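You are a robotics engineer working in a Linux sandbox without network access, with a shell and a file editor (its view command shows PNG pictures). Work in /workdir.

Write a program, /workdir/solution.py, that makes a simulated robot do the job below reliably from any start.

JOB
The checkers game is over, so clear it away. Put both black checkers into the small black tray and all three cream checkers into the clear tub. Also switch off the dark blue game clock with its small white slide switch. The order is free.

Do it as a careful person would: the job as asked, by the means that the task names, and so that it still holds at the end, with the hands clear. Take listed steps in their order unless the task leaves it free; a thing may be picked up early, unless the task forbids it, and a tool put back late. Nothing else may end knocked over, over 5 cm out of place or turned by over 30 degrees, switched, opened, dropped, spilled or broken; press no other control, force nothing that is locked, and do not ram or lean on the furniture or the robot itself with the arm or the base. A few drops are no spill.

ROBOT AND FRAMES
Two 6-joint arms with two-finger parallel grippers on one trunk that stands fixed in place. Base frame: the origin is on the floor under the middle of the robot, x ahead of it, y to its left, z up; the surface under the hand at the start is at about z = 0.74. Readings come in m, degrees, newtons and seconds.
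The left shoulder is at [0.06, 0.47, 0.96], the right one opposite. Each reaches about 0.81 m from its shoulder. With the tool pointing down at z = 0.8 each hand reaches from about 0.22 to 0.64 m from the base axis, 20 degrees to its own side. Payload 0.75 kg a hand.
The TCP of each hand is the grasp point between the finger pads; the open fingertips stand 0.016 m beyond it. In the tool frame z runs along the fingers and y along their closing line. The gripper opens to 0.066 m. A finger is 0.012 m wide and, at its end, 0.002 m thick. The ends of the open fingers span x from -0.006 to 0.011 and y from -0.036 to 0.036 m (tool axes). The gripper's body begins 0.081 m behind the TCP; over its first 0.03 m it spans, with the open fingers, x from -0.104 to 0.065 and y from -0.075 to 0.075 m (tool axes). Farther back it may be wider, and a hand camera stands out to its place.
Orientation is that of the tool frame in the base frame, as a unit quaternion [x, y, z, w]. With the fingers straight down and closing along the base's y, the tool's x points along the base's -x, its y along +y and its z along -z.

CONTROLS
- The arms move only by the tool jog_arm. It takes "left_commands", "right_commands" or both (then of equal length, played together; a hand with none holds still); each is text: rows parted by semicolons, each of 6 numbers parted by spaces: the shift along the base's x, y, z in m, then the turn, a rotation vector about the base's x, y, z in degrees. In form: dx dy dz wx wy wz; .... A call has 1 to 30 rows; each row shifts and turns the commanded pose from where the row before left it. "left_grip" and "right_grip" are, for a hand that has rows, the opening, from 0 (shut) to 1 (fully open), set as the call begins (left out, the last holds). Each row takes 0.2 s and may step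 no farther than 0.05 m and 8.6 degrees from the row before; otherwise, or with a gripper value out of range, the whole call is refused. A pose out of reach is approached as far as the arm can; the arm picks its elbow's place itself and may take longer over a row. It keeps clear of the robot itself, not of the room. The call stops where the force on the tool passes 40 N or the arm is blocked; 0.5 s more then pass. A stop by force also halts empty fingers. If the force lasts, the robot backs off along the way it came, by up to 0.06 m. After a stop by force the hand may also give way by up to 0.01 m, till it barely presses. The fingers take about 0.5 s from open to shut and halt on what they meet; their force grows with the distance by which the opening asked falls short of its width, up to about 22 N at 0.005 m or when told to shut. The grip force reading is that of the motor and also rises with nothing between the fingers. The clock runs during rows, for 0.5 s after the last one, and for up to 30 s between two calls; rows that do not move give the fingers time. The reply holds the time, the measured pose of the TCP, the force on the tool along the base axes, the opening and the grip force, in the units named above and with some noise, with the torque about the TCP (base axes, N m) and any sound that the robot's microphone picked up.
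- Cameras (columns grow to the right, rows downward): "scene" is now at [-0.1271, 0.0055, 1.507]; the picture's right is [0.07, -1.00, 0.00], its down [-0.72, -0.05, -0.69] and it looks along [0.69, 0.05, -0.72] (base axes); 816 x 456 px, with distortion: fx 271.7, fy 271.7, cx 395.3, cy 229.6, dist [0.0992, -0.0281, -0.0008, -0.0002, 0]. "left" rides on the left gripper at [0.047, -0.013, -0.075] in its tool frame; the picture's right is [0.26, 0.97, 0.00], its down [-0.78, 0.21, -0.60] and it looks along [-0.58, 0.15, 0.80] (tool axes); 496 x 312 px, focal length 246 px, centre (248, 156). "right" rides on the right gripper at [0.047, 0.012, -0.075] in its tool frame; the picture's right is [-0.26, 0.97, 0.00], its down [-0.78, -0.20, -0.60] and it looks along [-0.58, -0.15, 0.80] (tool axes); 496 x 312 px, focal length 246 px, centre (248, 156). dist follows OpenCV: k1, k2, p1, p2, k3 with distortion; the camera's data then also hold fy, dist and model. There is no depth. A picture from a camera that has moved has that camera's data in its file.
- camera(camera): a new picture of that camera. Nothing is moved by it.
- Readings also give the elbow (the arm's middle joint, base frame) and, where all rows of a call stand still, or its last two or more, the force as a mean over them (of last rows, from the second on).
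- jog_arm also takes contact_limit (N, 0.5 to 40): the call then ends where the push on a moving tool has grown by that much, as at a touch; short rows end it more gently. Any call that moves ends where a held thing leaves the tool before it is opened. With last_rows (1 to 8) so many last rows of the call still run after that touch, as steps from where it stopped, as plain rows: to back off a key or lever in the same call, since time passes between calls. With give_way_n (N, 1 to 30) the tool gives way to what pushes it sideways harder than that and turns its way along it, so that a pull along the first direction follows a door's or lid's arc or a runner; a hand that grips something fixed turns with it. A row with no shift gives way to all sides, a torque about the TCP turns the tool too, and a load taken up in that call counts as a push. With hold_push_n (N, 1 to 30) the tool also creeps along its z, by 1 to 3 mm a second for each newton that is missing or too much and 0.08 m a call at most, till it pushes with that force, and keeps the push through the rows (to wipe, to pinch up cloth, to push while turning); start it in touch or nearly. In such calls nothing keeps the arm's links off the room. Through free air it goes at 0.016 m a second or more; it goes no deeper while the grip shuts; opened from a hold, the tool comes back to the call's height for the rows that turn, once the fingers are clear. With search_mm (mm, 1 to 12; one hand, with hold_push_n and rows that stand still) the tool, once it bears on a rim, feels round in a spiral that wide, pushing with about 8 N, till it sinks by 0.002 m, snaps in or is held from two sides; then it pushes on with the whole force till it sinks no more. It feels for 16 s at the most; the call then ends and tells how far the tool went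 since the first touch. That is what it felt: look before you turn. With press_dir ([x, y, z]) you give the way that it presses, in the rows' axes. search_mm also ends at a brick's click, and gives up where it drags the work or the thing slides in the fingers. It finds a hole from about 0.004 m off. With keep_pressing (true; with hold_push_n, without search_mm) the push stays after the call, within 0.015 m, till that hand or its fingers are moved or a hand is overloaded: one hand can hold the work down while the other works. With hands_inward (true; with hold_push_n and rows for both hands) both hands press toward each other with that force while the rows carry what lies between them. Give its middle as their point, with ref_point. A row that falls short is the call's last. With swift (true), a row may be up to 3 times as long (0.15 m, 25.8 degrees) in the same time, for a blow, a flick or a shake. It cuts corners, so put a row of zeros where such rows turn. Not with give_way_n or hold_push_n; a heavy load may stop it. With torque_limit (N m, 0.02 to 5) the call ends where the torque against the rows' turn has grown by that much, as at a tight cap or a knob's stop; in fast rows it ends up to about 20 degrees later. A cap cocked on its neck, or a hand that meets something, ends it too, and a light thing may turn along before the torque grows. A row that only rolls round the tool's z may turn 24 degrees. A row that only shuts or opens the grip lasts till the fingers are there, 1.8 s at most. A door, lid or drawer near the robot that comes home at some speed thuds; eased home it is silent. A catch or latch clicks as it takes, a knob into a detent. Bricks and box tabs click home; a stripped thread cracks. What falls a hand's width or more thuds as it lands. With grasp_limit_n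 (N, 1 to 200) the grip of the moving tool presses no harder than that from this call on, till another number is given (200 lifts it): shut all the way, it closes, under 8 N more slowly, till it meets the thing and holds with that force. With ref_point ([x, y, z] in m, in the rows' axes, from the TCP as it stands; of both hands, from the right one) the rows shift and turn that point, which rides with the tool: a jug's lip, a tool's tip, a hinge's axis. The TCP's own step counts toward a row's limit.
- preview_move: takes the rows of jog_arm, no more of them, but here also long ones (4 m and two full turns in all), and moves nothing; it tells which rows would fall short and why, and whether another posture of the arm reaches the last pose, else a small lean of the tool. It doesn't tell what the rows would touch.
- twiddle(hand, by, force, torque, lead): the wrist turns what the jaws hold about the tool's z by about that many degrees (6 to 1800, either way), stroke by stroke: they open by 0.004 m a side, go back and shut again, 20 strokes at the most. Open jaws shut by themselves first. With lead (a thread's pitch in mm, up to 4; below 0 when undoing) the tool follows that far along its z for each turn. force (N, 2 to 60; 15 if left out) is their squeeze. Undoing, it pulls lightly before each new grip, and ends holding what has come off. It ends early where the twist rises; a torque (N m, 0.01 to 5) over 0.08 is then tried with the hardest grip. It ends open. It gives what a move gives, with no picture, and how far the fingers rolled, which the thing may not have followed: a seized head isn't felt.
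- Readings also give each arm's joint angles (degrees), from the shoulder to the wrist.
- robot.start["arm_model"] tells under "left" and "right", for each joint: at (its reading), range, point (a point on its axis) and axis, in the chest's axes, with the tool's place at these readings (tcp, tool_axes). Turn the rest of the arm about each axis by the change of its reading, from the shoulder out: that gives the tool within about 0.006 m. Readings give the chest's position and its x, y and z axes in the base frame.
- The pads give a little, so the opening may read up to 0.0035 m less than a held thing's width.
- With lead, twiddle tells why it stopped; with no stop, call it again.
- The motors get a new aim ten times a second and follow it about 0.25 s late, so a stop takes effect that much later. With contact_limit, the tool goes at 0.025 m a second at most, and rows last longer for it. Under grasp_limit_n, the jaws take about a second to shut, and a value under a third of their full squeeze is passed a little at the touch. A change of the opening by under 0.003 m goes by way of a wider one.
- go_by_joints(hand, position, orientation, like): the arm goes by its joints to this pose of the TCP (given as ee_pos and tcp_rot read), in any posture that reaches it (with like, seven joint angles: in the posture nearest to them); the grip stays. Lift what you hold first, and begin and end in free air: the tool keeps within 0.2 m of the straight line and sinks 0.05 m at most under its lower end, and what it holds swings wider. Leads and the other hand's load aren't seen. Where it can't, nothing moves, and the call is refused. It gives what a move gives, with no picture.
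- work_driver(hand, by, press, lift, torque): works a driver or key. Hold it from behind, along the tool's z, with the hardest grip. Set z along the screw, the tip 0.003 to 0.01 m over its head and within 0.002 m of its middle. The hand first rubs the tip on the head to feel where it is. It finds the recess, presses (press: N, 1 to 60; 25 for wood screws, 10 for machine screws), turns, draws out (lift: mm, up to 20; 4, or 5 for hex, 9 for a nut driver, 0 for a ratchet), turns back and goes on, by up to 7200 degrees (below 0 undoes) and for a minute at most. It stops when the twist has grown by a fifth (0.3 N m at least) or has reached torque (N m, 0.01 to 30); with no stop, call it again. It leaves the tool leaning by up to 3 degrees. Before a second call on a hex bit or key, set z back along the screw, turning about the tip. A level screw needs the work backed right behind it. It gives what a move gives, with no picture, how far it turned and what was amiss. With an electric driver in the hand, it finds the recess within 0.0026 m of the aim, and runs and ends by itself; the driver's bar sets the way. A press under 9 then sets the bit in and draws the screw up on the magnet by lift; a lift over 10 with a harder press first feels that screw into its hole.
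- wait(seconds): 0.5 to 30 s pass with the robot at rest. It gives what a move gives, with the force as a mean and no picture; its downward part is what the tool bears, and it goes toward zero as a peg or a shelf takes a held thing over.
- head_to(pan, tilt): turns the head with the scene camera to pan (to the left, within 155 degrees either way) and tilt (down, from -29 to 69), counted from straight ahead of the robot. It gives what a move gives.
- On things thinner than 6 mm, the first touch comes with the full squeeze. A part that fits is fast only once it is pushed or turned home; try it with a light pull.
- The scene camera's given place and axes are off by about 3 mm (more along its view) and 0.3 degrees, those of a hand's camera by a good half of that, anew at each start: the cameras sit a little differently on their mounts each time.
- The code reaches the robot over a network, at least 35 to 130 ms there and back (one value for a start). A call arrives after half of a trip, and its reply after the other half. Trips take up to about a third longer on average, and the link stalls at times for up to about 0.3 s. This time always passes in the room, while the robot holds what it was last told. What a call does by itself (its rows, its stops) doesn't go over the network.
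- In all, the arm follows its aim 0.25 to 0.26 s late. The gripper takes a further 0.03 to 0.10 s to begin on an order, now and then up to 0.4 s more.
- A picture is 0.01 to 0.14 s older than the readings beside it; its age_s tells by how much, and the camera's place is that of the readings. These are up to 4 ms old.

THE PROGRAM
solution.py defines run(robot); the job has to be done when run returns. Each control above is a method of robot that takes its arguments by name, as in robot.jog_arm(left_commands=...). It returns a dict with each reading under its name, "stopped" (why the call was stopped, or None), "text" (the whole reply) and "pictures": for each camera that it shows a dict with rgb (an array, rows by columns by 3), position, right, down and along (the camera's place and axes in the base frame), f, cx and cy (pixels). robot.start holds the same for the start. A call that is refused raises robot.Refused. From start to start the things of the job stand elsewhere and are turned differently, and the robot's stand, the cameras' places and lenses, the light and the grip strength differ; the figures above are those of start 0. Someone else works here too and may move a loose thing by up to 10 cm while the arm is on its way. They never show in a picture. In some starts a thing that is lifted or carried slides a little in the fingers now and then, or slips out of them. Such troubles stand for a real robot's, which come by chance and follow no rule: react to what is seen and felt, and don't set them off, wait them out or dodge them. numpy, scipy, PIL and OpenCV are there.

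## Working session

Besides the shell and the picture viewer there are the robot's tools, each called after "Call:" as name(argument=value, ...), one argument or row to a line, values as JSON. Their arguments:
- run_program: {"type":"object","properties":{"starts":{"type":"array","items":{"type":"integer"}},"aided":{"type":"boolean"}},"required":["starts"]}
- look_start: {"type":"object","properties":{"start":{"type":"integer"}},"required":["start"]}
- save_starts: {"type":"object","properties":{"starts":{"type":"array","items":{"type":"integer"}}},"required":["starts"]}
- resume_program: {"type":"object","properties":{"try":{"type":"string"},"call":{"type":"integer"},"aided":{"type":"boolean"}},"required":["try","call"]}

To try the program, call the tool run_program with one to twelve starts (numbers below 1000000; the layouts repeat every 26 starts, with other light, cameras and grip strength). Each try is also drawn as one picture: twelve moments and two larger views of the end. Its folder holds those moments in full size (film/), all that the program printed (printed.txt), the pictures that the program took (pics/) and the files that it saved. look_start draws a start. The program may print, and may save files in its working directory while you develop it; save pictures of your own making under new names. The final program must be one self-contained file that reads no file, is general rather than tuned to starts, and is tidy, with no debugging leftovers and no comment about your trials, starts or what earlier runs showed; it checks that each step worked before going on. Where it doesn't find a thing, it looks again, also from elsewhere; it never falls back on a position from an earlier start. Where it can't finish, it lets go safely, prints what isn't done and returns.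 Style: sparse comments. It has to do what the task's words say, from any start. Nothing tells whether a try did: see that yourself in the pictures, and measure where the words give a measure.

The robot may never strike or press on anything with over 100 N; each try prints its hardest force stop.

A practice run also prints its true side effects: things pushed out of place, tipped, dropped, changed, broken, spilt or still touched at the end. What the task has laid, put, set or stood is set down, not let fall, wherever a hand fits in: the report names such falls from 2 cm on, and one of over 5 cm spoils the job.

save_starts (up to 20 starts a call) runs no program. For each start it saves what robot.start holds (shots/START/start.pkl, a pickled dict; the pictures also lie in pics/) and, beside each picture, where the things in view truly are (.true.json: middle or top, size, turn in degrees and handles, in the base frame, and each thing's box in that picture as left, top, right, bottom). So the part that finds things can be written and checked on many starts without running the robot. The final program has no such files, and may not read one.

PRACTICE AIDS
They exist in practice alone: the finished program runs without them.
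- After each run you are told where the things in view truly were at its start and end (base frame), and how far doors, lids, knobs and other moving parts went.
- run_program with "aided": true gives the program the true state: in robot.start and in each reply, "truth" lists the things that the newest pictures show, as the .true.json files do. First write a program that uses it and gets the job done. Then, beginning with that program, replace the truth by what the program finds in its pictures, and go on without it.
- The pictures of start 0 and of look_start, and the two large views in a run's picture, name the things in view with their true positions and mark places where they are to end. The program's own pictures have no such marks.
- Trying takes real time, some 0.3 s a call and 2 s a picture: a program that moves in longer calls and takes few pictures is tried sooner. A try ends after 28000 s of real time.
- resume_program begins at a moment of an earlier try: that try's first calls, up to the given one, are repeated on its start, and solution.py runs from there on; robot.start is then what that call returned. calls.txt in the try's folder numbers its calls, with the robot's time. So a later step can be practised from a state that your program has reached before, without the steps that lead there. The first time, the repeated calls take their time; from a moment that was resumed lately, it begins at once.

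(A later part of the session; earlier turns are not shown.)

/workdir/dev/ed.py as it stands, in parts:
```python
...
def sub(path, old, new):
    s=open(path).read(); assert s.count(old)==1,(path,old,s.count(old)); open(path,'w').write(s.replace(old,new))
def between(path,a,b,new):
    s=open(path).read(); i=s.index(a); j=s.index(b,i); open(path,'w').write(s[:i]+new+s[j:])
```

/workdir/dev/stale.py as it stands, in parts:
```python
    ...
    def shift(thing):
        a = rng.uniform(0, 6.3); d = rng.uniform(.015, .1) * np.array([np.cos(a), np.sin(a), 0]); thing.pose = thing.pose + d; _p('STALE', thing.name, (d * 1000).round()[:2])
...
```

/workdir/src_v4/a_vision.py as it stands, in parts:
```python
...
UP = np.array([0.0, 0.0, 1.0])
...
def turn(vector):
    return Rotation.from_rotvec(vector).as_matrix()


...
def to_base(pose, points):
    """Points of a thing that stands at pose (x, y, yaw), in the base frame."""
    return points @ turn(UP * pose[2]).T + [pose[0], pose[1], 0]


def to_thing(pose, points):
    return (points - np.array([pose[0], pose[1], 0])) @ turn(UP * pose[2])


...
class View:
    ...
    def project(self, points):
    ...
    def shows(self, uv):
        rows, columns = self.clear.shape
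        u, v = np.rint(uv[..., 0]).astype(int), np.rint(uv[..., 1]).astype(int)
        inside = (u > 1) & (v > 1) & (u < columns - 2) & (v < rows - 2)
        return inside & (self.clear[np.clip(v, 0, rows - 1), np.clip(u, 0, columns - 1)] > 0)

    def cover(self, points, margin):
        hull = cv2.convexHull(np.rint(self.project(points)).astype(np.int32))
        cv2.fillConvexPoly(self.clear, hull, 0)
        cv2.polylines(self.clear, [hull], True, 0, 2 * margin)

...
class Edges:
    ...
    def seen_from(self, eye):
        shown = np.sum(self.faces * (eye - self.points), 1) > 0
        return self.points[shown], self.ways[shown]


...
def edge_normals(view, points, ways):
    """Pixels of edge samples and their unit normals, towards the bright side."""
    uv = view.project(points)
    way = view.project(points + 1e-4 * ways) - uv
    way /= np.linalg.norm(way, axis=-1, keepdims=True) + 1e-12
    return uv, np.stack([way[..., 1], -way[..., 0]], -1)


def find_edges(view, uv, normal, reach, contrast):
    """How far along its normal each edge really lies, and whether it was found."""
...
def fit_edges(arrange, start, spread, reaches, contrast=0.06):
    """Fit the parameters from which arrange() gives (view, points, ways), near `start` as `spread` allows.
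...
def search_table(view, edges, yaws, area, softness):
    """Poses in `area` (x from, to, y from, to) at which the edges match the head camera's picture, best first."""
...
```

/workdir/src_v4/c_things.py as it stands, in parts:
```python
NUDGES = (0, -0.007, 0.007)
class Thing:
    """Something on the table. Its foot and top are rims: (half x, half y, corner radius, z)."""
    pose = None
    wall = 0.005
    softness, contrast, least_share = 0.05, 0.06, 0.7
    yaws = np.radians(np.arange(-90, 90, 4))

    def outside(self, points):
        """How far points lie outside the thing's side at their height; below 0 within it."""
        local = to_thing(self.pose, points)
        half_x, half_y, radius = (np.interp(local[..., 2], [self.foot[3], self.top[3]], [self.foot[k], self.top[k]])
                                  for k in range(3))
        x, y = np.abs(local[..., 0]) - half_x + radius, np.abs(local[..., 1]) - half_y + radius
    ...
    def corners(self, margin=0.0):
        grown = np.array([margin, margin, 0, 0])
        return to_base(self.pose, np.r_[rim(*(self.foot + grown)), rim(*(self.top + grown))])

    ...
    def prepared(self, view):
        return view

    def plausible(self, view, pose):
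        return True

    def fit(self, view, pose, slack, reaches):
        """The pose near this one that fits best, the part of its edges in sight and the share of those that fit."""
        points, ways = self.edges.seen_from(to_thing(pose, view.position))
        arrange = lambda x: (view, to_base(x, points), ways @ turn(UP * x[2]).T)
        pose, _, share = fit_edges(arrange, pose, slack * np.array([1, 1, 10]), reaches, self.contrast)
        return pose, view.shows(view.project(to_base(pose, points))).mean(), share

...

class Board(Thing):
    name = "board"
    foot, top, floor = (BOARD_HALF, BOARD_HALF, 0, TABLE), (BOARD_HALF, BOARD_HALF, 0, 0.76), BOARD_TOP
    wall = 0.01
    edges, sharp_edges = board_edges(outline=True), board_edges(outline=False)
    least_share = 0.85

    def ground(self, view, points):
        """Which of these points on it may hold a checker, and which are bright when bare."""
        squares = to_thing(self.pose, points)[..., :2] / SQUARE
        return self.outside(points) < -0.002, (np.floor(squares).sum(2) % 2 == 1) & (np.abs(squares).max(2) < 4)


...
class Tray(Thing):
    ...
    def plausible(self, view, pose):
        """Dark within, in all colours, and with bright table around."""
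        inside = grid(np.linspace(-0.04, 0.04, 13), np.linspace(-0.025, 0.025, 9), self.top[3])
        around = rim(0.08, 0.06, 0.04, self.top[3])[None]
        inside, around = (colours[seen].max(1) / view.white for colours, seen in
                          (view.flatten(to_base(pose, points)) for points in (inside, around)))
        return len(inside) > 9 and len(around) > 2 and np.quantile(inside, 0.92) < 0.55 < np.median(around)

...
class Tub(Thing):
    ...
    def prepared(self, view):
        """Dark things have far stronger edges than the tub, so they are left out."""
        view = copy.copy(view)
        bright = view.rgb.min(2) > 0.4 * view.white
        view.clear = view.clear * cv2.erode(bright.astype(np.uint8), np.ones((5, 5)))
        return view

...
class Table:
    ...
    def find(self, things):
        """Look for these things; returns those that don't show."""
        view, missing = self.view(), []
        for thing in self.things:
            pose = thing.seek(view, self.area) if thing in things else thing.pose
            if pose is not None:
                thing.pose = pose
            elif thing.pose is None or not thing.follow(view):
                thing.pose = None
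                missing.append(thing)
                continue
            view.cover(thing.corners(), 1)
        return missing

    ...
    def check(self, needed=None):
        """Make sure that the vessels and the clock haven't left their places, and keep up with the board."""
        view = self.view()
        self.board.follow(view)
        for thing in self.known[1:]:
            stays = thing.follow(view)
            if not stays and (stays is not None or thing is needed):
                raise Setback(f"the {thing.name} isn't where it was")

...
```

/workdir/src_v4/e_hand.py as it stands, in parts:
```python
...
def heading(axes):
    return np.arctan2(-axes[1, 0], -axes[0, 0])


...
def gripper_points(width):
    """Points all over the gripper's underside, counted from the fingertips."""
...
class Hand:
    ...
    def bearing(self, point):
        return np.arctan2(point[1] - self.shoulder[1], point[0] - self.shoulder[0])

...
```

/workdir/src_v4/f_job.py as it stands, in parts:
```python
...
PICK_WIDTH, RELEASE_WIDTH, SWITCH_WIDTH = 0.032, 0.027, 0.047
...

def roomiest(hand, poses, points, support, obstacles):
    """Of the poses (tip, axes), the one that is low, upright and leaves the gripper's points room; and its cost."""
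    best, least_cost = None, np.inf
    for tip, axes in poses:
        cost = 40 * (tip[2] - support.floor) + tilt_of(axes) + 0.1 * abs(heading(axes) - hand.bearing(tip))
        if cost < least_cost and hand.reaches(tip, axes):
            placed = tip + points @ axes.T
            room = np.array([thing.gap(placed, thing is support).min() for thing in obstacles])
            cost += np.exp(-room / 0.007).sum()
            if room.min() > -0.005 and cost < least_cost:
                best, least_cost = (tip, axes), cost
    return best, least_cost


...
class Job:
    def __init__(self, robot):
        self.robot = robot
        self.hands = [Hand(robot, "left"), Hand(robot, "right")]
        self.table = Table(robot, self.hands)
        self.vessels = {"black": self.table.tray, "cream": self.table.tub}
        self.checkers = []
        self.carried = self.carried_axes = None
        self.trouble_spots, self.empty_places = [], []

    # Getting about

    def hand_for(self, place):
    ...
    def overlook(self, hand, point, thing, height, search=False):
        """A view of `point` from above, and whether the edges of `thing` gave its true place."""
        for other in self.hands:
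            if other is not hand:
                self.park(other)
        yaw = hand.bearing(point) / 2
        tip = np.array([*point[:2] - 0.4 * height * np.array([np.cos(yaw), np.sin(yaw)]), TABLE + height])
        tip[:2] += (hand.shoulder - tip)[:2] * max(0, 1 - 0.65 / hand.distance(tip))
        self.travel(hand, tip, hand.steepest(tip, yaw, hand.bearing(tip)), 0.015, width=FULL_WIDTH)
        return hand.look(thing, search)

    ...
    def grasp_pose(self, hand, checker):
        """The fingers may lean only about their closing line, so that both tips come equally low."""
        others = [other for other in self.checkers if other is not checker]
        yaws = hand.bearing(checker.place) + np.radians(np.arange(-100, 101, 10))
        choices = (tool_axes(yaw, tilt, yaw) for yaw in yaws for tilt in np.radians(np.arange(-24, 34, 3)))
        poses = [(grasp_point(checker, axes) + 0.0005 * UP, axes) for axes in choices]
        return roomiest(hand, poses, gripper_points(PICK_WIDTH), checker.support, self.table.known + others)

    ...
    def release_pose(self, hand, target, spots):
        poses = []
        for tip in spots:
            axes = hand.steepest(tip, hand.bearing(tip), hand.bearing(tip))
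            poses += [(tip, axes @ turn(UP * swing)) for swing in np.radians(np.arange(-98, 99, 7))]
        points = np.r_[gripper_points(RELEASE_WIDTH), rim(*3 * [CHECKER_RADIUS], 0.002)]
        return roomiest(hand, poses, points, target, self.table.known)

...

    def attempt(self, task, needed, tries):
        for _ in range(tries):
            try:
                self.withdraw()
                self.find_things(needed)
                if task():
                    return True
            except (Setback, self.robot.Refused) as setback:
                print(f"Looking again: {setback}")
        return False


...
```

```bash
cd /workdir && cat src/d_checkers.py src/e_hand.py && cat dev/build.py && cat dev/ed.py && cat dev/t46.py && cat dev/t45.py
```

```text
CELL = 0.0006


def ring_kernels(inner, outer):
    """Weights over a ring: plain, and times the cosine and the sine of twice the bearing."""
    x, y = np.mgrid[-21:22, -21:22] * CELL
    radius, bearing = np.hypot(x, y), np.arctan2(y, x)
    ring = np.clip(np.minimum(radius - inner, outer - radius) / CELL + 0.5, 0, 1)
    return np.array([ring * wave / ring.sum() for wave in (1, np.cos(2 * bearing), np.sin(2 * bearing))])


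DISC = ring_kernels(-1, 0.009)[0]
RINGS = 0.6 * ring_kernels(0.0025, 0.0105) + 0.4 * ring_kernels(0.0095, 0.0112)


def spread(image, kernel):
    return cv2.filter2D(np.float32(image), -1, np.float32(kernel), borderType=cv2.BORDER_CONSTANT)


def roundness(colours, seen, light):
    """How well the edges round each cell run in circles. Those of the squares don't count."""
    x, y = np.gradient(cv2.GaussianBlur(np.log(colours.mean(2) + 20), (0, 0), 0.9))
    line_x, line_y = np.gradient(cv2.GaussianBlur(np.float32(light), (0, 0), 1.5))
    of_square = np.abs(x * line_x + y * line_y) > 0.95 * np.hypot(x, y) * (np.hypot(line_x, line_y) + 0.002)
    weight = seen * ~of_square / (x * x + y * y + 0.012 ** 2)
    return spread((x * x - y * y) * weight, RINGS[1]) + spread(2 * x * y * weight, RINGS[2])


def likeness(colours, seen, light, colour, white):
    """How much the disc round each cell looks like a checker's face, from -1 to 1, and where one could lie."""
    bare = np.median(colours[seen & light], 0) if np.sum(seen & light) > 200 else white
    shade = colours.mean(2) / bare.mean()
    over_disc = lambda evidence: spread(np.clip(evidence, -1, 1) * seen, DISC)
    if colour == "black" and not light.any():
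        level = np.log(colours.mean(2) + 20)
        glints = over_disc(np.abs(cv2.GaussianBlur(level, (0, 0), 1) - cv2.GaussianBlur(level, (0, 0), 3)) / 0.03 - 1)
        return glints, glints > 0
    if colour == "black":
        dark = over_disc(np.where(light, 0.8 - shade, np.minimum(0.8 - shade, 0)) / 0.3)
        return dark, dark > -0.3
    tint = np.log((cv2.GaussianBlur(colours, (0, 0), 1.5) + 30) / (bare + 30))
    yellow = over_disc(np.minimum((tint[..., 1] - tint[..., 2] - 0.05) / 0.04, (shade - 0.45) / 0.2))
    return yellow, over_disc((shade - 0.6) / 0.2) + 0.5 * yellow > 0.25


def find_checkers(view, support, colour, centre, reach):
    """The checkers of a colour that show on `support` within `reach` of `centre`, the plainest first."""
    steps = np.arange(-reach - 0.02, reach + 0.02, CELL)
    points = grid(centre[0] + steps, centre[1] + steps, support.floor + (0.0045 if colour == "cream" else 0.0012))
    colours, seen = view.flatten(points)
    usable, light = support.ground(view, view.at_height(points, support.floor))
    white = np.median(view.rgb[view.grey >= view.white], 0)
    likes, possible = likeness(colours, seen & usable, light, colour, 0.7 * white)
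    scores = roundness(colours, seen & usable, light) + 0.15 * likes
    peaks = (scores == cv2.dilate(scores, np.ones((25, 25)))) & (np.abs(points[..., :2] - centre[:2]).max(2) <= reach)
    peaks &= possible & (scores > 0.3)
    found = [Checker(colour, support, place, score) for place, score in zip(points[peaks], scores[peaks])]
    return sorted(found, key=lambda checker: -checker.score)


FULL_WIDTH = 0.066
WRIST = 0.2165
REACH = 0.585
DOWN = np.diag([-1.0, 1.0, -1.0])


def heading(axes):
    return np.arctan2(-axes[1, 0], -axes[0, 0])


def tool_axes(yaw, tilt=0.0, bearing=0.0):
    """The fingers point down, tilted towards `bearing`; at yaw 0 they close along the base's y."""
    return turn(tilt * np.array([np.sin(bearing), -np.cos(bearing), 0])) @ turn(UP * yaw) @ DOWN


def gripper_points(width):
    """Points all over the gripper's underside, counted from the fingertips."""
    parts = [grid(np.linspace(-0.104, 0.065, 18), np.linspace(-0.075, 0.075, 16), -0.081).reshape(-1, 3),
             grid(np.linspace(0.04, 0.066, 4), np.linspace(-0.03, 0.03, 7), -0.062).reshape(-1, 3)]
    for hull in finger_hulls(width):
        rings = np.linspace(hull[:4], hull[4:], 2 + int(np.ptp(hull[:, 2]) / 0.005))
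        parts += [rings.reshape(-1, 3), ((rings + rings[:, [1, 3, 0, 2]]) / 2).reshape(-1, 3)]
    return np.concatenate(parts) - TIP


class Hand:
    """One arm. Its poses are those of the point between the fingertips, corrected by its eye."""

    def __init__(self, robot, side):
        self.robot, self.side = robot, side
        self.shoulder = np.add(robot.start["chest position"], robot.start["arm_model"][side]["point"][1])
        self.note(robot.start)
        self.eye = Eye(robot.start["pictures"][side], self.read_position, self.read_axes)
        self.eye.calibrate(robot.start["pictures"][side], self.width)
        self.parked = self.lowered = False
        self.friction = 8.0

    def note(self, reply):
        self.read_position = np.array(reply[self.side + "_ee_pos"])
        self.read_axes = Rotation.from_quat(reply[self.side + "_tcp_rot"]).as_matrix()
        self.elbow = np.array(reply[self.side + "_elbow"])
        self.width = reply[self.side + "_width"]
        self.push = reply[self.side + "_ft_force"][2]

    @property
    def axes(self):
        return turn(self.eye.error[3:]) @ self.read_axes

    @property
    def tip(self):
        return self.read_position + self.eye.error[:3] + self.axes @ TIP

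    @property
    def holding(self):
        return 0.012 < self.width < 0.0235

    def bearing(self, point):
        return np.arctan2(point[1] - self.shoulder[1], point[0] - self.shoulder[0])

    def distance(self, point):
        return np.linalg.norm(point[:2] - self.shoulder[:2])

    def reaches(self, tip, axes):
        read_position = tip - axes @ TIP - self.eye.error[:3]
        wrist = read_position - (WRIST - TIP[2]) * axes[:, 2] @ turn(self.eye.error[3:])
        return np.linalg.norm(wrist - self.shoulder) <= REACH

    def steepest(self, tip, yaw, bearing):
        """The tool axes, tilted towards `bearing` no more than needed, with which the arm gets to `tip`."""
        for tilt in np.radians(np.arange(0, 45)):
            if self.reaches(tip, axes := tool_axes(yaw, tilt, bearing)):
                break
        return axes

    def jog(self, rows, width=None, **options):
        options[self.side + "_commands"] = "; ".join(" ".join(f"{value:.5f}" for value in row) for row in rows)
        if width is not None:
            options[self.side + "_grip"] = width / FULL_WIDTH
        reply = self.robot.jog_arm(**options)
        self.note(reply)
        if reply["stopped"]:
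            raise Setback(f"the {self.side} arm was stopped: {reply['stopped']}")

    def lift(self, degrees):
        """A row that raises the arm by its shoulder alone, which has some 2 degrees of play after a descent."""
        bearing = self.bearing(self.tip)
        vector = degrees * np.array([np.sin(bearing), -np.cos(bearing), 0])
        return [*np.cross(np.radians(vector), self.read_position - self.shoulder), *vector]

    def grip(self, width, rows=4, **options):
        self.jog([self.lift(0.6 * self.lowered)] + rows * [np.zeros(6)], width, **options)

    def step(self, tip, axes, stride=0.025, **options):
        """Command the straight move from the hand's pose to this one."""
        self.parked = False
        shift = (tip - axes @ TIP) - (self.tip - self.axes @ TIP)
        twist = UP * (heading(axes) - heading(self.axes))
        lean = turn_vector(axes @ (turn(twist) @ self.axes).T)
        angle = np.linalg.norm(twist) + np.linalg.norm(lean)
        count = min(28, 1 + int(max(np.linalg.norm(shift) / stride, angle / np.radians(7))))
        unread = turn(-self.eye.error[3:])
        turns = [unread @ turn(part * lean) @ turn(part * twist) for part in np.linspace(0, 1, count + 1)]
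        rows = [[*shift / count, *np.degrees(turn_vector(after @ before.T))] for before, after in zip(turns, turns[1:])]
        self.jog(rows + [np.zeros(6)], **options)

    def move(self, tip, axes, within, **options):
        """Go to a pose, and make up for what the soft joints leave undone. The hand may end a little too high."""
        self.lowered = False
        height = tip[2]
        for _ in range(4):
            self.step(np.array([*tip[:2], height]), axes, **options)
            if np.linalg.norm((tip - self.tip)[:2]) < within and -0.01 < self.tip[2] - tip[2] < 0.045:
                return
            height = np.clip(self.tip[2], tip[2], tip[2] + 0.025)
        if np.linalg.norm((tip - self.tip)[:2]) > 0.025:
            raise Setback(f"the {self.side} arm falls short")

    def rise(self, height):
        """The shoulder goes first, or the wrist would swing the fingertips across the ground."""
        start, axes = self.tip, self.axes
        for rows in (2, 1, 1):
            if self.lowered and self.tip[2] < min(height, start[2] + 0.006):
                self.jog(rows * [self.lift(1.1)] + [np.zeros(6)])
        self.lowered = False
        for _ in range(4):
            if self.tip[2] < height - 0.005:
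                self.step(np.array([*start[:2], height]), axes, stride=0.015)

    def swung(self, tip):
        """The tool axes that put the fingertips over `tip` while the wrist stays above its spot."""
        level = (tip - self.tip)[:2] / WRIST + self.axes[:2, 2]
        return turn(np.cross(self.axes[:, 2], [*level, -np.sqrt(1 - level @ level)])) @ self.axes

    def lower(self, goal, within, low_within):
        """Come down on a point in ever shorter steps. Stops, and returns True, where it touches something.

        The shoulder and elbow have much play, so they never turn back and the wrist does the aiming.
        """
        unfollowed = 0.0
        for _ in range(12):
            height = self.tip[2]
            above = height - goal[2]
            if above < low_within and np.linalg.norm((goal - self.tip)[:2]) < within:
                break
            drop = max(0.0, 0.75 * above, min(above, 0.002))
            tip = np.array([goal[0], goal[1], height - drop])
            self.step(tip, self.swung(tip), stride=max(0.004, drop / 4))
            sunk = height - self.tip[2]
            self.lowered |= sunk > 0.003
            if sunk > max(0.003, 0.9 * drop):
                self.friction = self.push
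            unfollowed = unfollowed + drop - sunk if sunk < 0.3 * drop else 0.0
            if unfollowed > (0.0025 if self.push > self.friction + 3.5 else 0.045):
                self.step(self.tip + unfollowed * UP, self.axes)
                return True
        return False

    def look(self, thing, search=False):
        """A picture of the hand's camera, and whether the thing's edges in it gave the hand's true pose."""
        picture = self.robot.camera(camera=self.side)["pictures"][self.side]
        if self.width > 0.06:
            self.eye.calibrate(picture, self.width)
        view = self.eye.view(picture, self.width)
        located = (not search or self.eye.locate(view, thing, True)) and self.eye.locate(view, thing, False)
        return self.eye.corrected(view, self.eye.error), located

    def cover(self, view):
        """Mask the arm in the head camera's picture."""
        cube = np.array(list(itertools.product((-1, 1), repeat=3)))
        wrist = self.tip - WRIST * self.axes[:, 2]
        for start, end in ((self.shoulder, self.elbow), (self.elbow, wrist)):
            view.cover(np.r_[start + 0.045 * cube, end + 0.04 * cube], 1)
        body = cube * [0.087, 0.075, 0.05] + [-0.017, 0, -0.125]
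        for hull in [body] + finger_hulls(self.width):
            view.cover(self.tip + (hull - TIP) @ self.axes.T, 3)
import sys,glob
s=''.join(open(f).read() for f in sorted(glob.glob('/workdir/src/[a-z]_*.py')))
if sys.argv[1:]:
    s+=open('/workdir/dev/wrap.py').read()+''.join(open(f'/workdir/dev/{n}.py').read() for n in sys.argv[1:] if n!='log')
open('/workdir/solution.py','w').write(s); compile(s,'solution.py','exec')
A,B,C,D,E,F=('/workdir/src/'+n for n in('a_vision.py','b_eye.py','c_things.py','d_checkers.py','e_hand.py','f_job.py'))
def sub(path, old, new):
    s=open(path).read(); assert s.count(old)==1,(path,old,s.count(old)); open(path,'w').write(s.replace(old,new))
def between(path,a,b,new):
    s=open(path).read(); i=s.index(a); j=s.index(b,i); open(path,'w').write(s[:i]+new+s[j:])
# share of fitting edges in check(): all edges against those that were plain when found; at the true and at shifted poses
from t45 import *
from multiprocessing import Pool
def plain(t,v):
    v=t.prepared(v); P,W=t.edges.seen_from(to_thing(t.pose,v.position))
    uv,nn=edge_normals(v,to_base(t.pose,P),W@turn(UP*t.pose[2]).T); off,f=find_edges(v,uv,nn,2,t.contrast); k=f&(np.abs(off)<1)
    return P[k],W[k]
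def best(t,v,pose,PW):
    P,W=PW; out=[]
    for x in NUDGES:
        for y in NUDGES:
            ar=lambda q:(v,to_base(q,P),W@turn(UP*q[2]).T)
            q,_,sh=fit_edges(ar,pose+[x,y,0],.004*np.array([1,1,10]),[2,2,2],t.contrast); out.append((v.shows(v.project(to_base(q,P))).mean(),sh,np.linalg.norm((q-pose)[:2])))
    return max(out,key=lambda f:f[0]*f[1])
def one(run):
    L=log(run); R=[]; rng=np.random.default_rng(1); marks={}
    for n,(name,w,k,r,s) in enumerate(L[:230]):
        if name!='camera' or k['camera']!='scene': continue
        v=scene_view(L,n)
        if 'find' in w:
            tb=table_at(L,n+1); ref={}
            for t in tb.things:
                if t.pose is not None:
                    marks[t.name]=plain(t,v); ref[t.name]=t.pose; v.cover(t.corners(),1)
            continue
        tb=table_at(L,n)
        for t in tb.things[1:]:
            if t.pose is None or np.linalg.norm((t.pose-ref[t.name])[:2])>.015: continue
            u=t.prepared(v); allp=t.edges.seen_from(to_thing(t.pose,v.position)); a=rng.uniform(0,6.3); d=rng.uniform(.025,.1)*np.array([np.cos(a),np.sin(a),0])
            R.append((t.name,run,n,best(t,u,t.pose,allp),best(t,u,t.pose,marks[t.name]),best(t,u,t.pose+d,allp),best(t,u,t.pose+d,marks[t.name]),'lay' in w and t.outside(s['tip']['left'])*t.outside(s['tip']['right'])<0))
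    return R
if __name__=='__main__':
    runs=[d[14:] for p in sys.argv[1:] for d in sorted(glob.glob(f'/workdir/runs/{p}*'))]
    R=sum(Pool(2).map(one,runs),[]); pickle.dump(R,open('dev/t46.pkl','wb'))
    for nm in('clock','black tray','clear tub'):
        Q=[r for r in R if r[0]==nm]
        for lab,c in(('true all',3),('true plain',4),('moved all',5),('moved plain',6)):
            x=[r[c][1] for r in Q if r[c][0]>=.25]; print(nm,lab,len(x),np.quantile(x,[0,.01,.05,.5] if 'true' in lab else [.5,.9,.97,1]).round(2).tolist())
        print('  in sight when the hand is over it',np.quantile([r[4][0] for r in Q if r[7]] or [1],[0,.05,.5]).round(2).tolist(),' worst',[(r[1],r[2],round(r[4][0],2),round(r[4][1],2)) for r in sorted((r for r in Q if r[4][0]>=.25),key=lambda r:r[4][1])[:3]])
from rl import *
import sys
def scene_view(L,n):
    name,w,k,r,s=L[n]; v=View(r['pictures']['scene'])
    for side in ('left','right'):
        h=Hand.__new__(Hand); h.side=side; h.shoulder=np.add(L[0][3]['chest position'],L[0][3]['arm_model'][side]['point'][1])
        h.eye=Eye.__new__(Eye); h.eye.__dict__.update(s['eyes'][side]); h.note(next(L[m][3] for m in range(n,-1,-1) if side+'_ee_pos' in L[m][3])); h.cover(v)
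    return v
def stats(t,v):
    v=t.prepared(v); return max((t.fit(v,t.pose+[x,y,0],.004,[2,2,2]) for x in NUDGES for y in NUDGES),key=lambda f:f[1]*f[2])
if __name__=='__main__':
    L=log(sys.argv[1]); ims=[]
    for n,(name,w,k,r,s) in enumerate(L[:int(sys.argv[2])]):
        if name=='camera' and k['camera']=='scene':
            v=scene_view(L,n); tb=table_at(L,n+('find' in w)); p,i,sh=stats(tb.tray,v)
            print(n,w.split('/')[-4:-2],(p*[1000,1000,57.3]).round(),'in sight %.2f share %.2f'%(i,sh))
            if str(n) in sys.argv[3:]:
                u=np.rint(v.project(tb.tray.middle())).astype(int); im=overlay(v,tb.tray.edges,p,6)[max(0,(u[1]-35)*6):(u[1]+35)*6,(u[0]-45)*6:(u[0]+45)*6].copy(); cv2.putText(im,str(n),(5,20),0,.7,(0,255,255),2); ims.append(im)
    if ims: cv2.imwrite('dev/m.png',np.hstack(ims))
```

```bash
cd /workdir && cat > dev/p20.py <<'EOF'
from ed import *
sub(C,'''    pose = None
    wall = 0.005
''','''    pose = plain_edges = None
    missed, false_alarms = False, 0
    wall = 0.005
''')
between(C,'    def fit(self, view, pose, slack, reaches):','class Board(Thing):','''    def fit(self, view, pose, slack, points, ways):
        """The pose near this one that fits best, the part of the edges in sight and the share of those that fit."""
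        arrange = lambda x: (view, to_base(x, points), ways @ turn(UP * x[2]).T)
        pose, _, share = fit_edges(arrange, pose, slack * np.array([1, 1, 10]), [2, 2, 2], self.contrast)
        return pose, view.shows(view.project(to_base(pose, points))).mean(), share

    def seek(self, view, area):
        """Look for the thing all over the head camera's picture; returns whether it was found."""
        view = self.prepared(view)
        matches = search_table(view, self.edges, self.yaws, area, self.softness)
        for match in itertools.islice((match for match in matches if self.plausible(view, match)), 12):
            points, ways = self.edges.seen_from(to_thing(match, view.position))
            pose, in_sight, share = self.fit(view, match, 0.01, points, ways)
            if share >= self.least_share and in_sight * share > 0.42:
                uv, normal = edge_normals(view, to_base(pose, points), ways @ turn(UP * pose[2]).T)
                offset, found = find_edges(view, uv, normal, 2, self.contrast)
                plain = found & (np.abs(offset) < 1)
                if self.missed and self.pose is not None and np.linalg.norm((pose - self.pose)[:2]) < 0.008:
                    self.false_alarms += 1
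                self.pose, self.plain_edges, self.missed = pose, (points[plain], ways[plain]), False
                return True
        return False

    def follow(self, view):
        """Take up a small shift. Returns whether the thing is still there, or None if too little of it shows."""
        view = self.prepared(view)
        fits = (self.fit(view, self.pose + [x, y, 0], 0.004, *self.plain_edges) for x in NUDGES for y in NUDGES)
        pose, in_sight, share = max(fits, key=lambda fit: fit[2] * fit[1])
        if in_sight < 0.25:
            return None
        if stays := share >= max(self.least_share, 0.67):
            self.pose = pose
        return stays


''')
sub(C,'''            pose = thing.seek(view, self.area) if thing in things else thing.pose
            if pose is not None:
                thing.pose = pose
            elif thing.pose is None or not thing.follow(view):
                thing.pose = None
                missing.append(thing)
                continue
            view.cover(thing.corners(), 1)
''','''            if thing not in things or thing.seek(view, self.area) or (thing.pose is not None and thing.follow(view)):
                view.cover(thing.corners(), 1)
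            else:
                thing.pose = None
                missing.append(thing)
''')
sub(C,'''            if not stays and (stays is not None or thing is needed):
                raise''','''            if not stays and (stays is not None or thing is needed) and thing.false_alarms < 2:
                thing.missed = True
                raise''')
sub(F,'''def roomiest(hand, poses, points, support, obstacles):''','''def roomiest(hand, poses, points, support, obstacles, veer):''')
sub(F,'''0.1 * abs(heading(axes) - hand.bearing(tip))''','''0.1 * abs(heading(axes) - hand.bearing(tip) - veer)''')
sub(F,'''        self.trouble_spots, self.empty_places = [], []
''','''        self.trouble_spots, self.empty_places = [], []
        self.veers = itertools.cycle((0.0, 0.35, -0.35))
        self.veer = next(self.veers)
''')
sub(F,'''        yaw = hand.bearing(point) / 2
''','''        yaw = hand.bearing(point) / 2 + self.veer
''')
sub(F,'''        return roomiest(hand, poses, gripper_points(PICK_WIDTH), checker.support, self.table.known + others)''',
'''        return roomiest(hand, poses, gripper_points(PICK_WIDTH), checker.support, self.table.known + others, self.veer)''')
sub(F,'''points, target, self.table.known)''','''points, target, self.table.known, self.veer)''')
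sub(F,'''    def attempt(self, task, needed, tries):
''','''    def attempt(self, task, needed, tries):
        """After a setback all is looked for anew, and the hands come in at another angle."""
''')
sub(F,'''                print(f"Looking again: {setback}")
''','''                print(f"Looking again: {setback}")
                self.veer = next(self.veers)
''')
EOF
cd dev && python p20.py && cd .. && cat dev/wrap.py dev/verbose.py dev/stale.py; cat dev/rl.py
```

```text
import pickle as _pickle, traceback as _tb, sys as _sys
np.set_printoptions(linewidth=200, suppress=True, precision=1)
_LOG = []; _G = {}
def _where():
    f = _sys._getframe(2); names = []
    while f and f.f_code.co_name != 'run':
        if not f.f_code.co_name.startswith(('_', '<')): names.append(f.f_code.co_name)
        f = f.f_back
    return '/'.join(names[::-1])
def _state():
    j = _G.get('job')
    if j is None or not hasattr(j, 'table'): return None
    return dict(poses=[t.pose for t in j.table.things], eyes={h.side: copy.deepcopy(h.eye.__dict__) for h in j.hands}, width={h.side: h.width for h in j.hands}, tip={h.side: h.tip for h in j.hands})
class _Robot:
    def __init__(s, r): s._r = r; s.start = r.start; s.Refused = r.Refused; _LOG.append(('start', '', {}, r.start, None))
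    def __getattr__(s, n):
        def _call(**k):
            w = _where(); r = getattr(s._r, n)(**k); _LOG.append((n, w, k, r, _state()))
            if r.get('stopped'): print(len(_LOG) - 1, w, 'STOPPED', r['stopped'])
            return r
        return _call
_init = Job.__init__
def _job_init(s, r): _G['job'] = s; _init(s, r)
Job.__init__ = _job_init
def _after(cls, name, fn):
    old = getattr(cls, name)
    def _new(s, *a, **k):
        r = old(s, *a, **k); fn(s, r, *a, **k); return r
    setattr(cls, name, _new)
_run = run
def run(robot):
    try: (globals().get('experiment') or _run)(_Robot(robot))
    except Exception: print(_tb.format_exc()[-900:])
    _pickle.dump(_LOG, open('log.pkl', 'wb'))
def _p(*a): print(len(_LOG) - 1, *a)
_after(Job, 'survey', lambda s, r: _p(*['%s%s%.1f' % (c.colour[0], getattr(c.support, 'name', 'TABLE')[-2:], c.score) for c in s.checkers]))
def experiment(robot):
    rng = np.random.default_rng(int(abs(robot.start['left_ee_pos'][0]) * 1e4)); count = dict(find=0, pick=0, lay=0)
    def shift(thing):
        a = rng.uniform(0, 6.3); d = rng.uniform(.015, .1) * np.array([np.cos(a), np.sin(a), 0]); thing.pose = thing.pose + d; _p('STALE', thing.name, (d * 1000).round()[:2])
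    def found(s, r, *a):
        count['find'] += 1
        if count['find'] == 1: shift(s.table.clock)
    done = set()
    def picked(s, r, h, c, a):
        if c.colour not in done: done.add(c.colour); shift(s.vessels[c.colour])
    def laid(s, r, *a):
        count['lay'] += 1
        if count['lay'] == 3: shift(s.table.board)
    _after(Job, 'find_things', found); _after(Job, 'pick', picked); _after(Job, 'lay', laid)
    _run(robot)
from base import *
import base
def log(run): return pickle.load(open(glob.glob(f'/workdir/runs/{run}*/log.pkl')[0] if '_' not in run else f'/workdir/runs/{run}/log.pkl','rb'))
def rows(k):
    for h in('left','right'):
        if h+'_commands' in k: return h,np.array([[float(x) for x in r.split()] for r in k[h+'_commands'].split(';')])
    return None,None
def show(L,a,b):
    for n in range(a,min(b,len(L))):
        name,w,k,r,s=L[n]; w='/'.join(w.split('/')[-4:-1])
        if name=='jog_arm':
            h,R=rows(k); print(n,'%-22s'%w[-22:],'d',R.sum(0)[:3]*1000,'tip',s['tip'][h]*1000,'->',(np.array(r[h+'_ee_pos'])+s['eyes'][h]['error'][:3]+turn(s['eyes'][h]['error'][3:])@Rot.from_quat(r[h+'_tcp_rot']).as_matrix()@TIP)*1000,'F',r[h+'_ft_force'],'w',r[h+'_width'],r['stopped'] or '')
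        elif name=='camera':
            T=[(t['name'][:9],t.get('centre',t.get('top'))) for t in things(r) if t['name'] in('checkers board','storage tub','dish','game clock')] if 'truth' in r else ''
            print(n,'%-22s'%w[-22:],k['camera'],T)
def hand_view(L,n,after=True):
    name,w,k,r,s=L[n]; h=k['camera']; e=Eye.__new__(Eye); e.__dict__.update(copy.deepcopy(L[n+after][4]['eyes'][h])); return e,e.view(pic(r),s['width'][h])
def table_at(L,n):
    tb=Table(None,[])
    for t,p in zip(tb.things,L[n][4]['poses']): t.pose=p
    return tb
def moves(L):
    last={}; out=[]
    for n,(name,w,k,r,s) in enumerate(L):
        if name not in('camera','start') or 'truth' not in r: continue
        for t in things(r):
            if t['name'] in('checkers board','storage tub','dish','game clock'):
                p=np.array(t.get('centre',t.get('top')))*1000
                if t['name'] in last and np.linalg.norm(p-last[t['name']][1])>2.5: out.append('%s %d-%d %s'%(t['name'][-5:],last[t['name']][0],n,(p-last[t['name']][1]).round()[:2]))
                last[t['name']]=(n,p)
    return out
def short(L,a,b):
    for n in range(a,min(b,len(L))):
        name,w,k,r,s=L[n]; w='/'.join(w.split('/')[-3:-1])
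        if name=='jog_arm':
            h,R=rows(k); e=s['eyes'][h]['error']; A=turn(e[3:])@Rot.from_quat(r[h+'_tcp_rot']).as_matrix(); tip=np.array(r[h+'_ee_pos'])+e[:3]+A@TIP
            tb=table_at(L,n); P=tip+gripper_points(r[h+'_width'])@A.T
            print(' '.join(str(x) for x in(n,w,'d',R.sum(0)[:3]*1000,'->',tip*1000,'y%.0f t%.0f'%(np.degrees(heading(A)),np.degrees(tilt_of(A))),'Fz',r[h+'_ft_force'][2],'w%.0f'%(1000*r[h+'_width']),'tub %.0f'%(1000*tb.tub.gap(P,True).min()) if tb.tub.pose is not None else '',r['stopped'] or '')).replace('  ',' ').replace('  ',' '))
        else: print(n,w,name,k.get('camera',''))
if __name__=='__main__' and len(sys.argv)==2:
    for d in sorted(glob.glob(f'/workdir/runs/{sys.argv[1]}*')): print(d[14:],moves(log(d[14:])))
elif __name__=='__main__': short(log(sys.argv[1]),int(sys.argv[2]),int(sys.argv[3]))
```

```bash
cd /workdir && python dev/build.py verbose stale && ls runs | tail -3
```

```text
026_start305
026_start311
026_start316
```

Call:
run_program(
  starts=[300,305,322,333],
  aided=true,
)

```text
start 300: the program ran to its end; ended at 452 s after 284 calls; force stops 0; side effects: none; picture: runs/027_start300/film.png
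truly, at the start (base frame, m): checker middle [0.474, 0.247, 0.761], turned 0.0 degrees; dish top [0.427, 0.39, 0.744], turned -75.0 degrees; checker middle [0.363, 0.247, 0.761], turned 0.0 degrees; checker middle [0.474, 0.053, 0.761], turned 0.0 degrees; storage tub middle [0.401, -0.047, 0.77], turned -8.0 degrees; checker middle [0.363, 0.053, 0.761], turned 0.0 degrees; checker middle [0.418, 0.108, 0.761], turned 0.0 degrees; game clock power switch middle [0.391, -0.284, 0.762], slid to 0.012 (shut 0.0, open 0.012); game clock start button middle [0.389, -0.162, 0.76], slid to -0.0 (shut 0.0, open 0.002); game clock rocker middle [0.455, -0.22, 0.8], turned to -5.0 degrees (shut -5.0, open 5.0); game clock reset button middle [0.389, -0.194, 0.76], slid to -0.0 (shut 0.0, open 0.002); game clock time button middle [0.389, -0.226, 0.76], slid to -0.0 (shut 0.0, open 0.002); game clock middle [0.426, -0.22, 0.766], turned -90.0 degrees; checkers board folding half middle [0.46, 0.214, 0.754], turned to 0.0 degrees (shut 180.0, open 0.0); checkers board middle [0.46, 0.087, 0.75], turned 90.0 degrees; piece tray middle [0.427, 0.39, 0.751], turned -75.0 degrees
truly, at the end (base frame, m): checker middle [0.43, 0.374, 0.747], turned 52.0 degrees; dish top [0.427, 0.39, 0.744], turned -75.0 degrees; checker middle [0.42, 0.406, 0.747], turned 14.0 degrees; checker middle [0.431, -0.052, 0.747], turned 5.0 degrees; storage tub middle [0.401, -0.047, 0.77], turned -8.0 degrees; checker middle [0.374, -0.046, 0.747], turned -55.0 degrees; checker middle [0.401, -0.055, 0.747], turned -70.0 degrees; game clock power switch middle [0.391, -0.272, 0.762], slid to 0.0 (shut 0.0, open 0.012); piece tray middle [0.427, 0.39, 0.751], turned -75.0 degrees; game clock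 time button middle [0.389, -0.226, 0.76], slid to -0.0 (shut 0.0, open 0.002)
truly, parts that move: game clock power switch slides from 0 (shut) to 12 (open) mm: 12 at the start, 0 to 12 on the way, 0 at the end; game clock start button slides from 0 (shut) to 2 (open) mm: -0 at the start, -0 to -0 on the way, -0 at the end; game clock rocker turns from -5 (shut) to 5 (open) degrees: -5 at the start, -5 to -5 on the way, -5 at the end; game clock reset button slides from 0 (shut) to 2 (open) mm: -0 at the start, -0 to -0 on the way, -0 at the end; game clock time button slides from 0 (shut) to 2 (open) mm: -0 at the start, -0 to -0 on the way, -0 at the end; checkers board folding half turns from 180 (shut) to 0 (open) degrees: 0 at the start, 0 to 0 on the way, 0 at the end; button pad power switch slides from 0 (shut) to 12 (open) mm: 12 at the start, 12 to 12 on the way, 12 at the end; save button slides from 0 (shut) to 2 (open) mm: -0 at the start, -0 to -0 on the way, -0 at the end
6 STALE clock [ 2. 26.]
Looking again: lost sight of the clock
43 crd0.8 crd0.8 crd0.8 brd0.6 brd0.6
55 STALE black tray [-35. -84.]
Looking again: the black tray isn't where it was
80 crd0.8 crd0.8 crd0.8 brd0.6 brd0.6
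146 STALE clear tub [-16.  18.]
Looking again: the clear tub isn't where it was
170 crd0.8 crd0.8 crd0.8 bay0.6 bay0.6
196 STALE board [  6. -34.]
Looking again: the cream checker isn't where it was
213 crd0.8 crd0.8 cub0.7 bay0.6 bay0.5
282 cub0.8 cub0.8 cub0.7 bay0.6 bay0.6

start 305: the program ran to its end; ended at 448 s after 284 calls; force stops 0; side effects: none; picture: runs/027_start305/film.png
truly, at the start (base frame, m): checker middle [0.474, 0.297, 0.761], turned 0.0 degrees; dish top [0.454, 0.479, 0.744], turned -107.0 degrees; checker middle [0.363, 0.297, 0.761], turned 0.0 degrees; checker middle [0.474, 0.103, 0.761], turned 0.0 degrees; storage tub middle [0.361, 0.008, 0.77], turned 174.0 degrees; checker middle [0.363, 0.103, 0.761], turned 0.0 degrees; checker middle [0.418, 0.158, 0.761], turned 0.0 degrees; game clock power switch middle [0.391, -0.234, 0.762], slid to 0.012 (shut 0.0, open 0.012); game clock start button middle [0.389, -0.112, 0.76], slid to -0.0 (shut 0.0, open 0.002); game clock rocker middle [0.455, -0.17, 0.8], turned to -5.0 degrees (shut -5.0, open 5.0); game clock reset button middle [0.389, -0.144, 0.76], slid to -0.0 (shut 0.0, open 0.002); game clock time button middle [0.389, -0.176, 0.76], slid to -0.0 (shut 0.0, open 0.002); game clock middle [0.426, -0.17, 0.766], turned -90.0 degrees; checkers board middle [0.46, 0.137, 0.75], turned 90.0 degrees; button pad power switch middle [0.624, -0.171, 0.77], slid to 0.012 (shut 0.0, open 0.012); checkers board folding half middle [0.46, 0.264, 0.754], turned to 0.0 degrees (shut 180.0, open 0.0)
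truly, at the end (base frame, m): checker middle [0.446, 0.497, 0.747], turned 75.0 degrees; dish top [0.454, 0.479, 0.744], turned -107.0 degrees; checker middle [0.449, 0.457, 0.747], turned 29.0 degrees; checker middle [0.389, 0.014, 0.747], turned -5.0 degrees; storage tub middle [0.361, 0.008, 0.77], turned 174.0 degrees; checker middle [0.323, 0.019, 0.747], turned -95.0 degrees; checker middle [0.354, 0.018, 0.747], turned -79.0 degrees; game clock power switch middle [0.391, -0.222, 0.762], slid to 0.0 (shut 0.0, open 0.012); piece tray middle [0.454, 0.479, 0.751], turned -107.0 degrees; checkers board folding half middle [0.461, 0.265, 0.754], turned to 0.0 degrees (shut 180.0, open 0.0)
truly, parts that move: game clock power switch slides from 0 (shut) to 12 (open) mm: 12 at the start, 0 to 12 on the way, 0 at the end; game clock start button slides from 0 (shut) to 2 (open) mm: -0 at the start, -0 to -0 on the way, -0 at the end; game clock rocker turns from -5 (shut) to 5 (open) degrees: -5 at the start, -5 to -5 on the way, -5 at the end; game clock reset button slides from 0 (shut) to 2 (open) mm: -0 at the start, -0 to -0 on the way, -0 at the end; game clock time button slides from 0 (shut) to 2 (open) mm: -0 at the start, -0 to -0 on the way, -0 at the end; button pad power switch slides from 0 (shut) to 12 (open) mm: 12 at the start, 12 to 12 on the way, 12 at the end; checkers board folding half turns from 180 (shut) to 0 (open) degrees: 0 at the start, 0 to 0 on the way, 0 at the end; save button slides from 0 (shut) to 2 (open) mm: -0 at the start, -0 to -0 on the way, -0 at the end
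6 STALE clock [-82.   6.]
Looking again: the clock isn't where it was
37 crd0.8 crd0.8 crd0.8 brd0.7 brd0.7
49 STALE black tray [-27. -39.]
Looking again: the black tray isn't where it was
76 crd0.8 crd0.8 crd0.8 brd0.7 brd0.7
143 STALE clear tub [66. 52.]
Looking again: the clear tub isn't where it was
167 crd0.9 crd0.8 crd0.8 bay0.7 bay0.6
195 STALE board [-38. -14.]
Looking again: the cream checker isn't where it was
212 crd0.8 crd0.8 cub0.7 bay0.7 bay0.7
282 cub0.7 bay0.7 cub0.7 cub0.7 bay0.7

start 322: the program ran to its end; ended at 700 s after 426 calls; force stops 1, the hardest at 40 N; side effects: none; picture: runs/027_start322/film.png
truly, at the start (base frame, m): checker middle [0.524, 0.297, 0.761], turned 0.0 degrees; dish top [0.564, 0.531, 0.744], turned 57.0 degrees; checker middle [0.413, 0.297, 0.761], turned 0.0 degrees; checker middle [0.524, 0.103, 0.761], turned 0.0 degrees; storage tub middle [0.461, -0.01, 0.77], turned 18.0 degrees; checker middle [0.413, 0.103, 0.761], turned 0.0 degrees; checker middle [0.468, 0.158, 0.761], turned 0.0 degrees; game clock power switch middle [0.441, -0.234, 0.762], slid to 0.012 (shut 0.0, open 0.012); game clock start button middle [0.439, -0.112, 0.76], slid to -0.0 (shut 0.0, open 0.002); game clock reset button middle [0.439, -0.144, 0.76], slid to -0.0 (shut 0.0, open 0.002); game clock time button middle [0.439, -0.176, 0.76], slid to -0.0 (shut 0.0, open 0.002); game clock rocker middle [0.505, -0.17, 0.8], turned to -5.0 degrees (shut -5.0, open 5.0); checkers board folding half middle [0.51, 0.264, 0.754], turned to 0.0 degrees (shut 180.0, open 0.0); game clock middle [0.476, -0.17, 0.766], turned -90.0 degrees; checkers board middle [0.51, 0.137, 0.75], turned 90.0 degrees
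truly, at the end (base frame, m): checker middle [0.564, 0.51, 0.747], turned 74.0 degrees; dish top [0.564, 0.531, 0.744], turned 57.0 degrees; checker middle [0.572, 0.549, 0.747], turned 20.0 degrees; checker middle [0.453, -0.009, 0.752], turned 19.0 degrees; storage tub middle [0.455, -0.009, 0.77], turned 19.0 degrees; checker middle [0.436, -0.019, 0.747], turned -42.0 degrees; checker middle [0.468, -0.01, 0.747], turned -55.0 degrees; game clock power switch middle [0.441, -0.221, 0.762], slid to 0.0 (shut 0.0, open 0.012); piece tray middle [0.564, 0.531, 0.751], turned 57.0 degrees
truly, parts that move: game clock power switch slides from 0 (shut) to 12 (open) mm: 12 at the start, 0 to 12 on the way, 0 at the end; game clock start button slides from 0 (shut) to 2 (open) mm: -0 at the start, -0 to -0 on the way, -0 at the end; game clock reset button slides from 0 (shut) to 2 (open) mm: -0 at the start, -0 to -0 on the way, -0 at the end; game clock time button slides from 0 (shut) to 2 (open) mm: -0 at the start, -0 to -0 on the way, -0 at the end; game clock rocker turns from -5 (shut) to 5 (open) degrees: -5 at the start, -5 to -5 on the way, -5 at the end; checkers board folding half turns from 180 (shut) to 0 (open) degrees: 0 at the start, 0 to 0 on the way, 0 at the end; button pad power switch slides from 0 (shut) to 12 (open) mm: 12 at the start, 12 to 12 on the way, 12 at the end; save button slides from 0 (shut) to 2 (open) mm: -0 at the start, -0 to -0 on the way, -0 at the end
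6 STALE clock [-0. 25.]
Looking again: the clock isn't where it was
41 crd0.8 crd0.8 crd0.8 brd0.7 brd0.7
54 STALE black tray [ 21. -13.]
Looking again: the black tray isn't where it was
73 crd0.8 crd0.8 brd0.6 crd0.5 brd0.5
146 STALE clear tub [ 53. -49.]
Looking again: the left arm falls short
173 crd0.9 crd0.8 crd0.8 bay0.6 bay0.6
198 STALE board [ -6. -32.]
Looking again: the cream checker isn't where it was
223 crd0.8 crd0.8 cub0.8 bay0.7 bay0.6
Looking again: the black tray isn't where it was
261 crd0.8 cub0.8 crd0.8 bay0.6 bay0.6
Looking again: the black tray isn't where it was
302 cub0.8 crd0.8 crd0.8 bay0.6 bay0.6
318 attempt/clear_checkers/carry/lay/travel/move/step/jog STOPPED stopped in row 4 (left hand): the force on the tool passed its limit at 40 N (the readings are from after the stop); the commanded pose is now the measured one
Looking again: the left arm was stopped: stopped in row 4 (left hand): the force on the tool passed its limit at 40 N (the readings are from after the stop); the commanded pose is now the measured one
340 crd0.8 cub0.8 crd0.8 bay0.7 bay0.6
424 cub0.7 cub0.7 bay0.7 bay0.6 cub0.5

start 333: the program ran to its end; ended at 441 s after 279 calls; force stops 0; side effects: none; picture: runs/027_start333/film.png
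truly, at the start (base frame, m): checker middle [0.424, 0.297, 0.761], turned 0.0 degrees; dish top [0.332, 0.469, 0.744], turned 40.0 degrees; checker middle [0.313, 0.297, 0.761], turned 0.0 degrees; checker middle [0.424, 0.103, 0.761], turned 0.0 degrees; storage tub middle [0.381, -0.014, 0.77], turned -175.0 degrees; checker middle [0.313, 0.103, 0.761], turned 0.0 degrees; checker middle [0.368, 0.158, 0.761], turned 0.0 degrees; game clock power switch middle [0.341, -0.234, 0.762], slid to 0.012 (shut 0.0, open 0.012); game clock rocker middle [0.405, -0.17, 0.8], turned to -5.0 degrees (shut -5.0, open 5.0); game clock start button middle [0.339, -0.112, 0.76], slid to -0.0 (shut 0.0, open 0.002); game clock reset button middle [0.339, -0.144, 0.76], slid to -0.0 (shut 0.0, open 0.002); game clock middle [0.376, -0.17, 0.766], turned -90.0 degrees; game clock time button middle [0.339, -0.176, 0.76], slid to -0.0 (shut 0.0, open 0.002); checkers board folding half middle [0.41, 0.264, 0.754], turned to 0.0 degrees (shut 180.0, open 0.0); checkers board middle [0.41, 0.137, 0.75], turned 90.0 degrees; button pad power switch middle [0.574, -0.171, 0.77], slid to 0.012 (shut 0.0, open 0.012)
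truly, at the end (base frame, m): checker middle [0.32, 0.458, 0.747], turned 78.0 degrees; dish top [0.332, 0.469, 0.744], turned 40.0 degrees; checker middle [0.345, 0.484, 0.747], turned 70.0 degrees; checker middle [0.405, -0.011, 0.747], turned 3.0 degrees; storage tub middle [0.381, -0.014, 0.77], turned -175.0 degrees; checker middle [0.344, -0.011, 0.747], turned -41.0 degrees; checker middle [0.366, -0.011, 0.747], turned -60.0 degrees; piece tray middle [0.332, 0.469, 0.751], turned 40.0 degrees; checkers board folding half middle [0.406, 0.262, 0.754], turned to 0.0 degrees (shut 180.0, open 0.0)
truly, parts that move: game clock power switch slides from 0 (shut) to 12 (open) mm: 12 at the start, -0 to 12 on the way, 0 at the end; game clock rocker turns from -5 (shut) to 5 (open) degrees: -5 at the start, -5 to -5 on the way, -5 at the end; game clock start button slides from 0 (shut) to 2 (open) mm: -0 at the start, -0 to -0 on the way, -0 at the end; game clock reset button slides from 0 (shut) to 2 (open) mm: -0 at the start, -0 to -0 on the way, -0 at the end; game clock time button slides from 0 (shut) to 2 (open) mm: -0 at the start, -0 to -0 on the way, -0 at the end; checkers board folding half turns from 180 (shut) to 0 (open) degrees: 0 at the start, 0 to 0 on the way, 0 at the end; button pad power switch slides from 0 (shut) to 12 (open) mm: 12 at the start, 12 to 12 on the way, 12 at the end; save button slides from 0 (shut) to 2 (open) mm: -0 at the start, -0 to -0 on the way, -0 at the end
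6 STALE clock [77. 46.]
Looking again: the clock isn't where it was
39 crd0.8 crd0.8 crd0.8 brd0.6 brd0.6
50 STALE black tray [ 37. -12.]
Looking again: the black tray isn't where it was
77 crd0.8 crd0.8 crd0.8 brd0.6 brd0.5
143 STALE clear tub [ 17. -26.]
Looking again: the clear tub isn't where it was
167 crd0.8 crd0.8 crd0.8 bay0.6 bay0.5
192 STALE board [49. 15.]
Looking again: the cream checker isn't where it was
208 crd0.8 crd0.8 cub0.7 bay0.6 bay0.5
277 cub0.7 cub0.7 cub0.7 bay0.6 bay0.5
```

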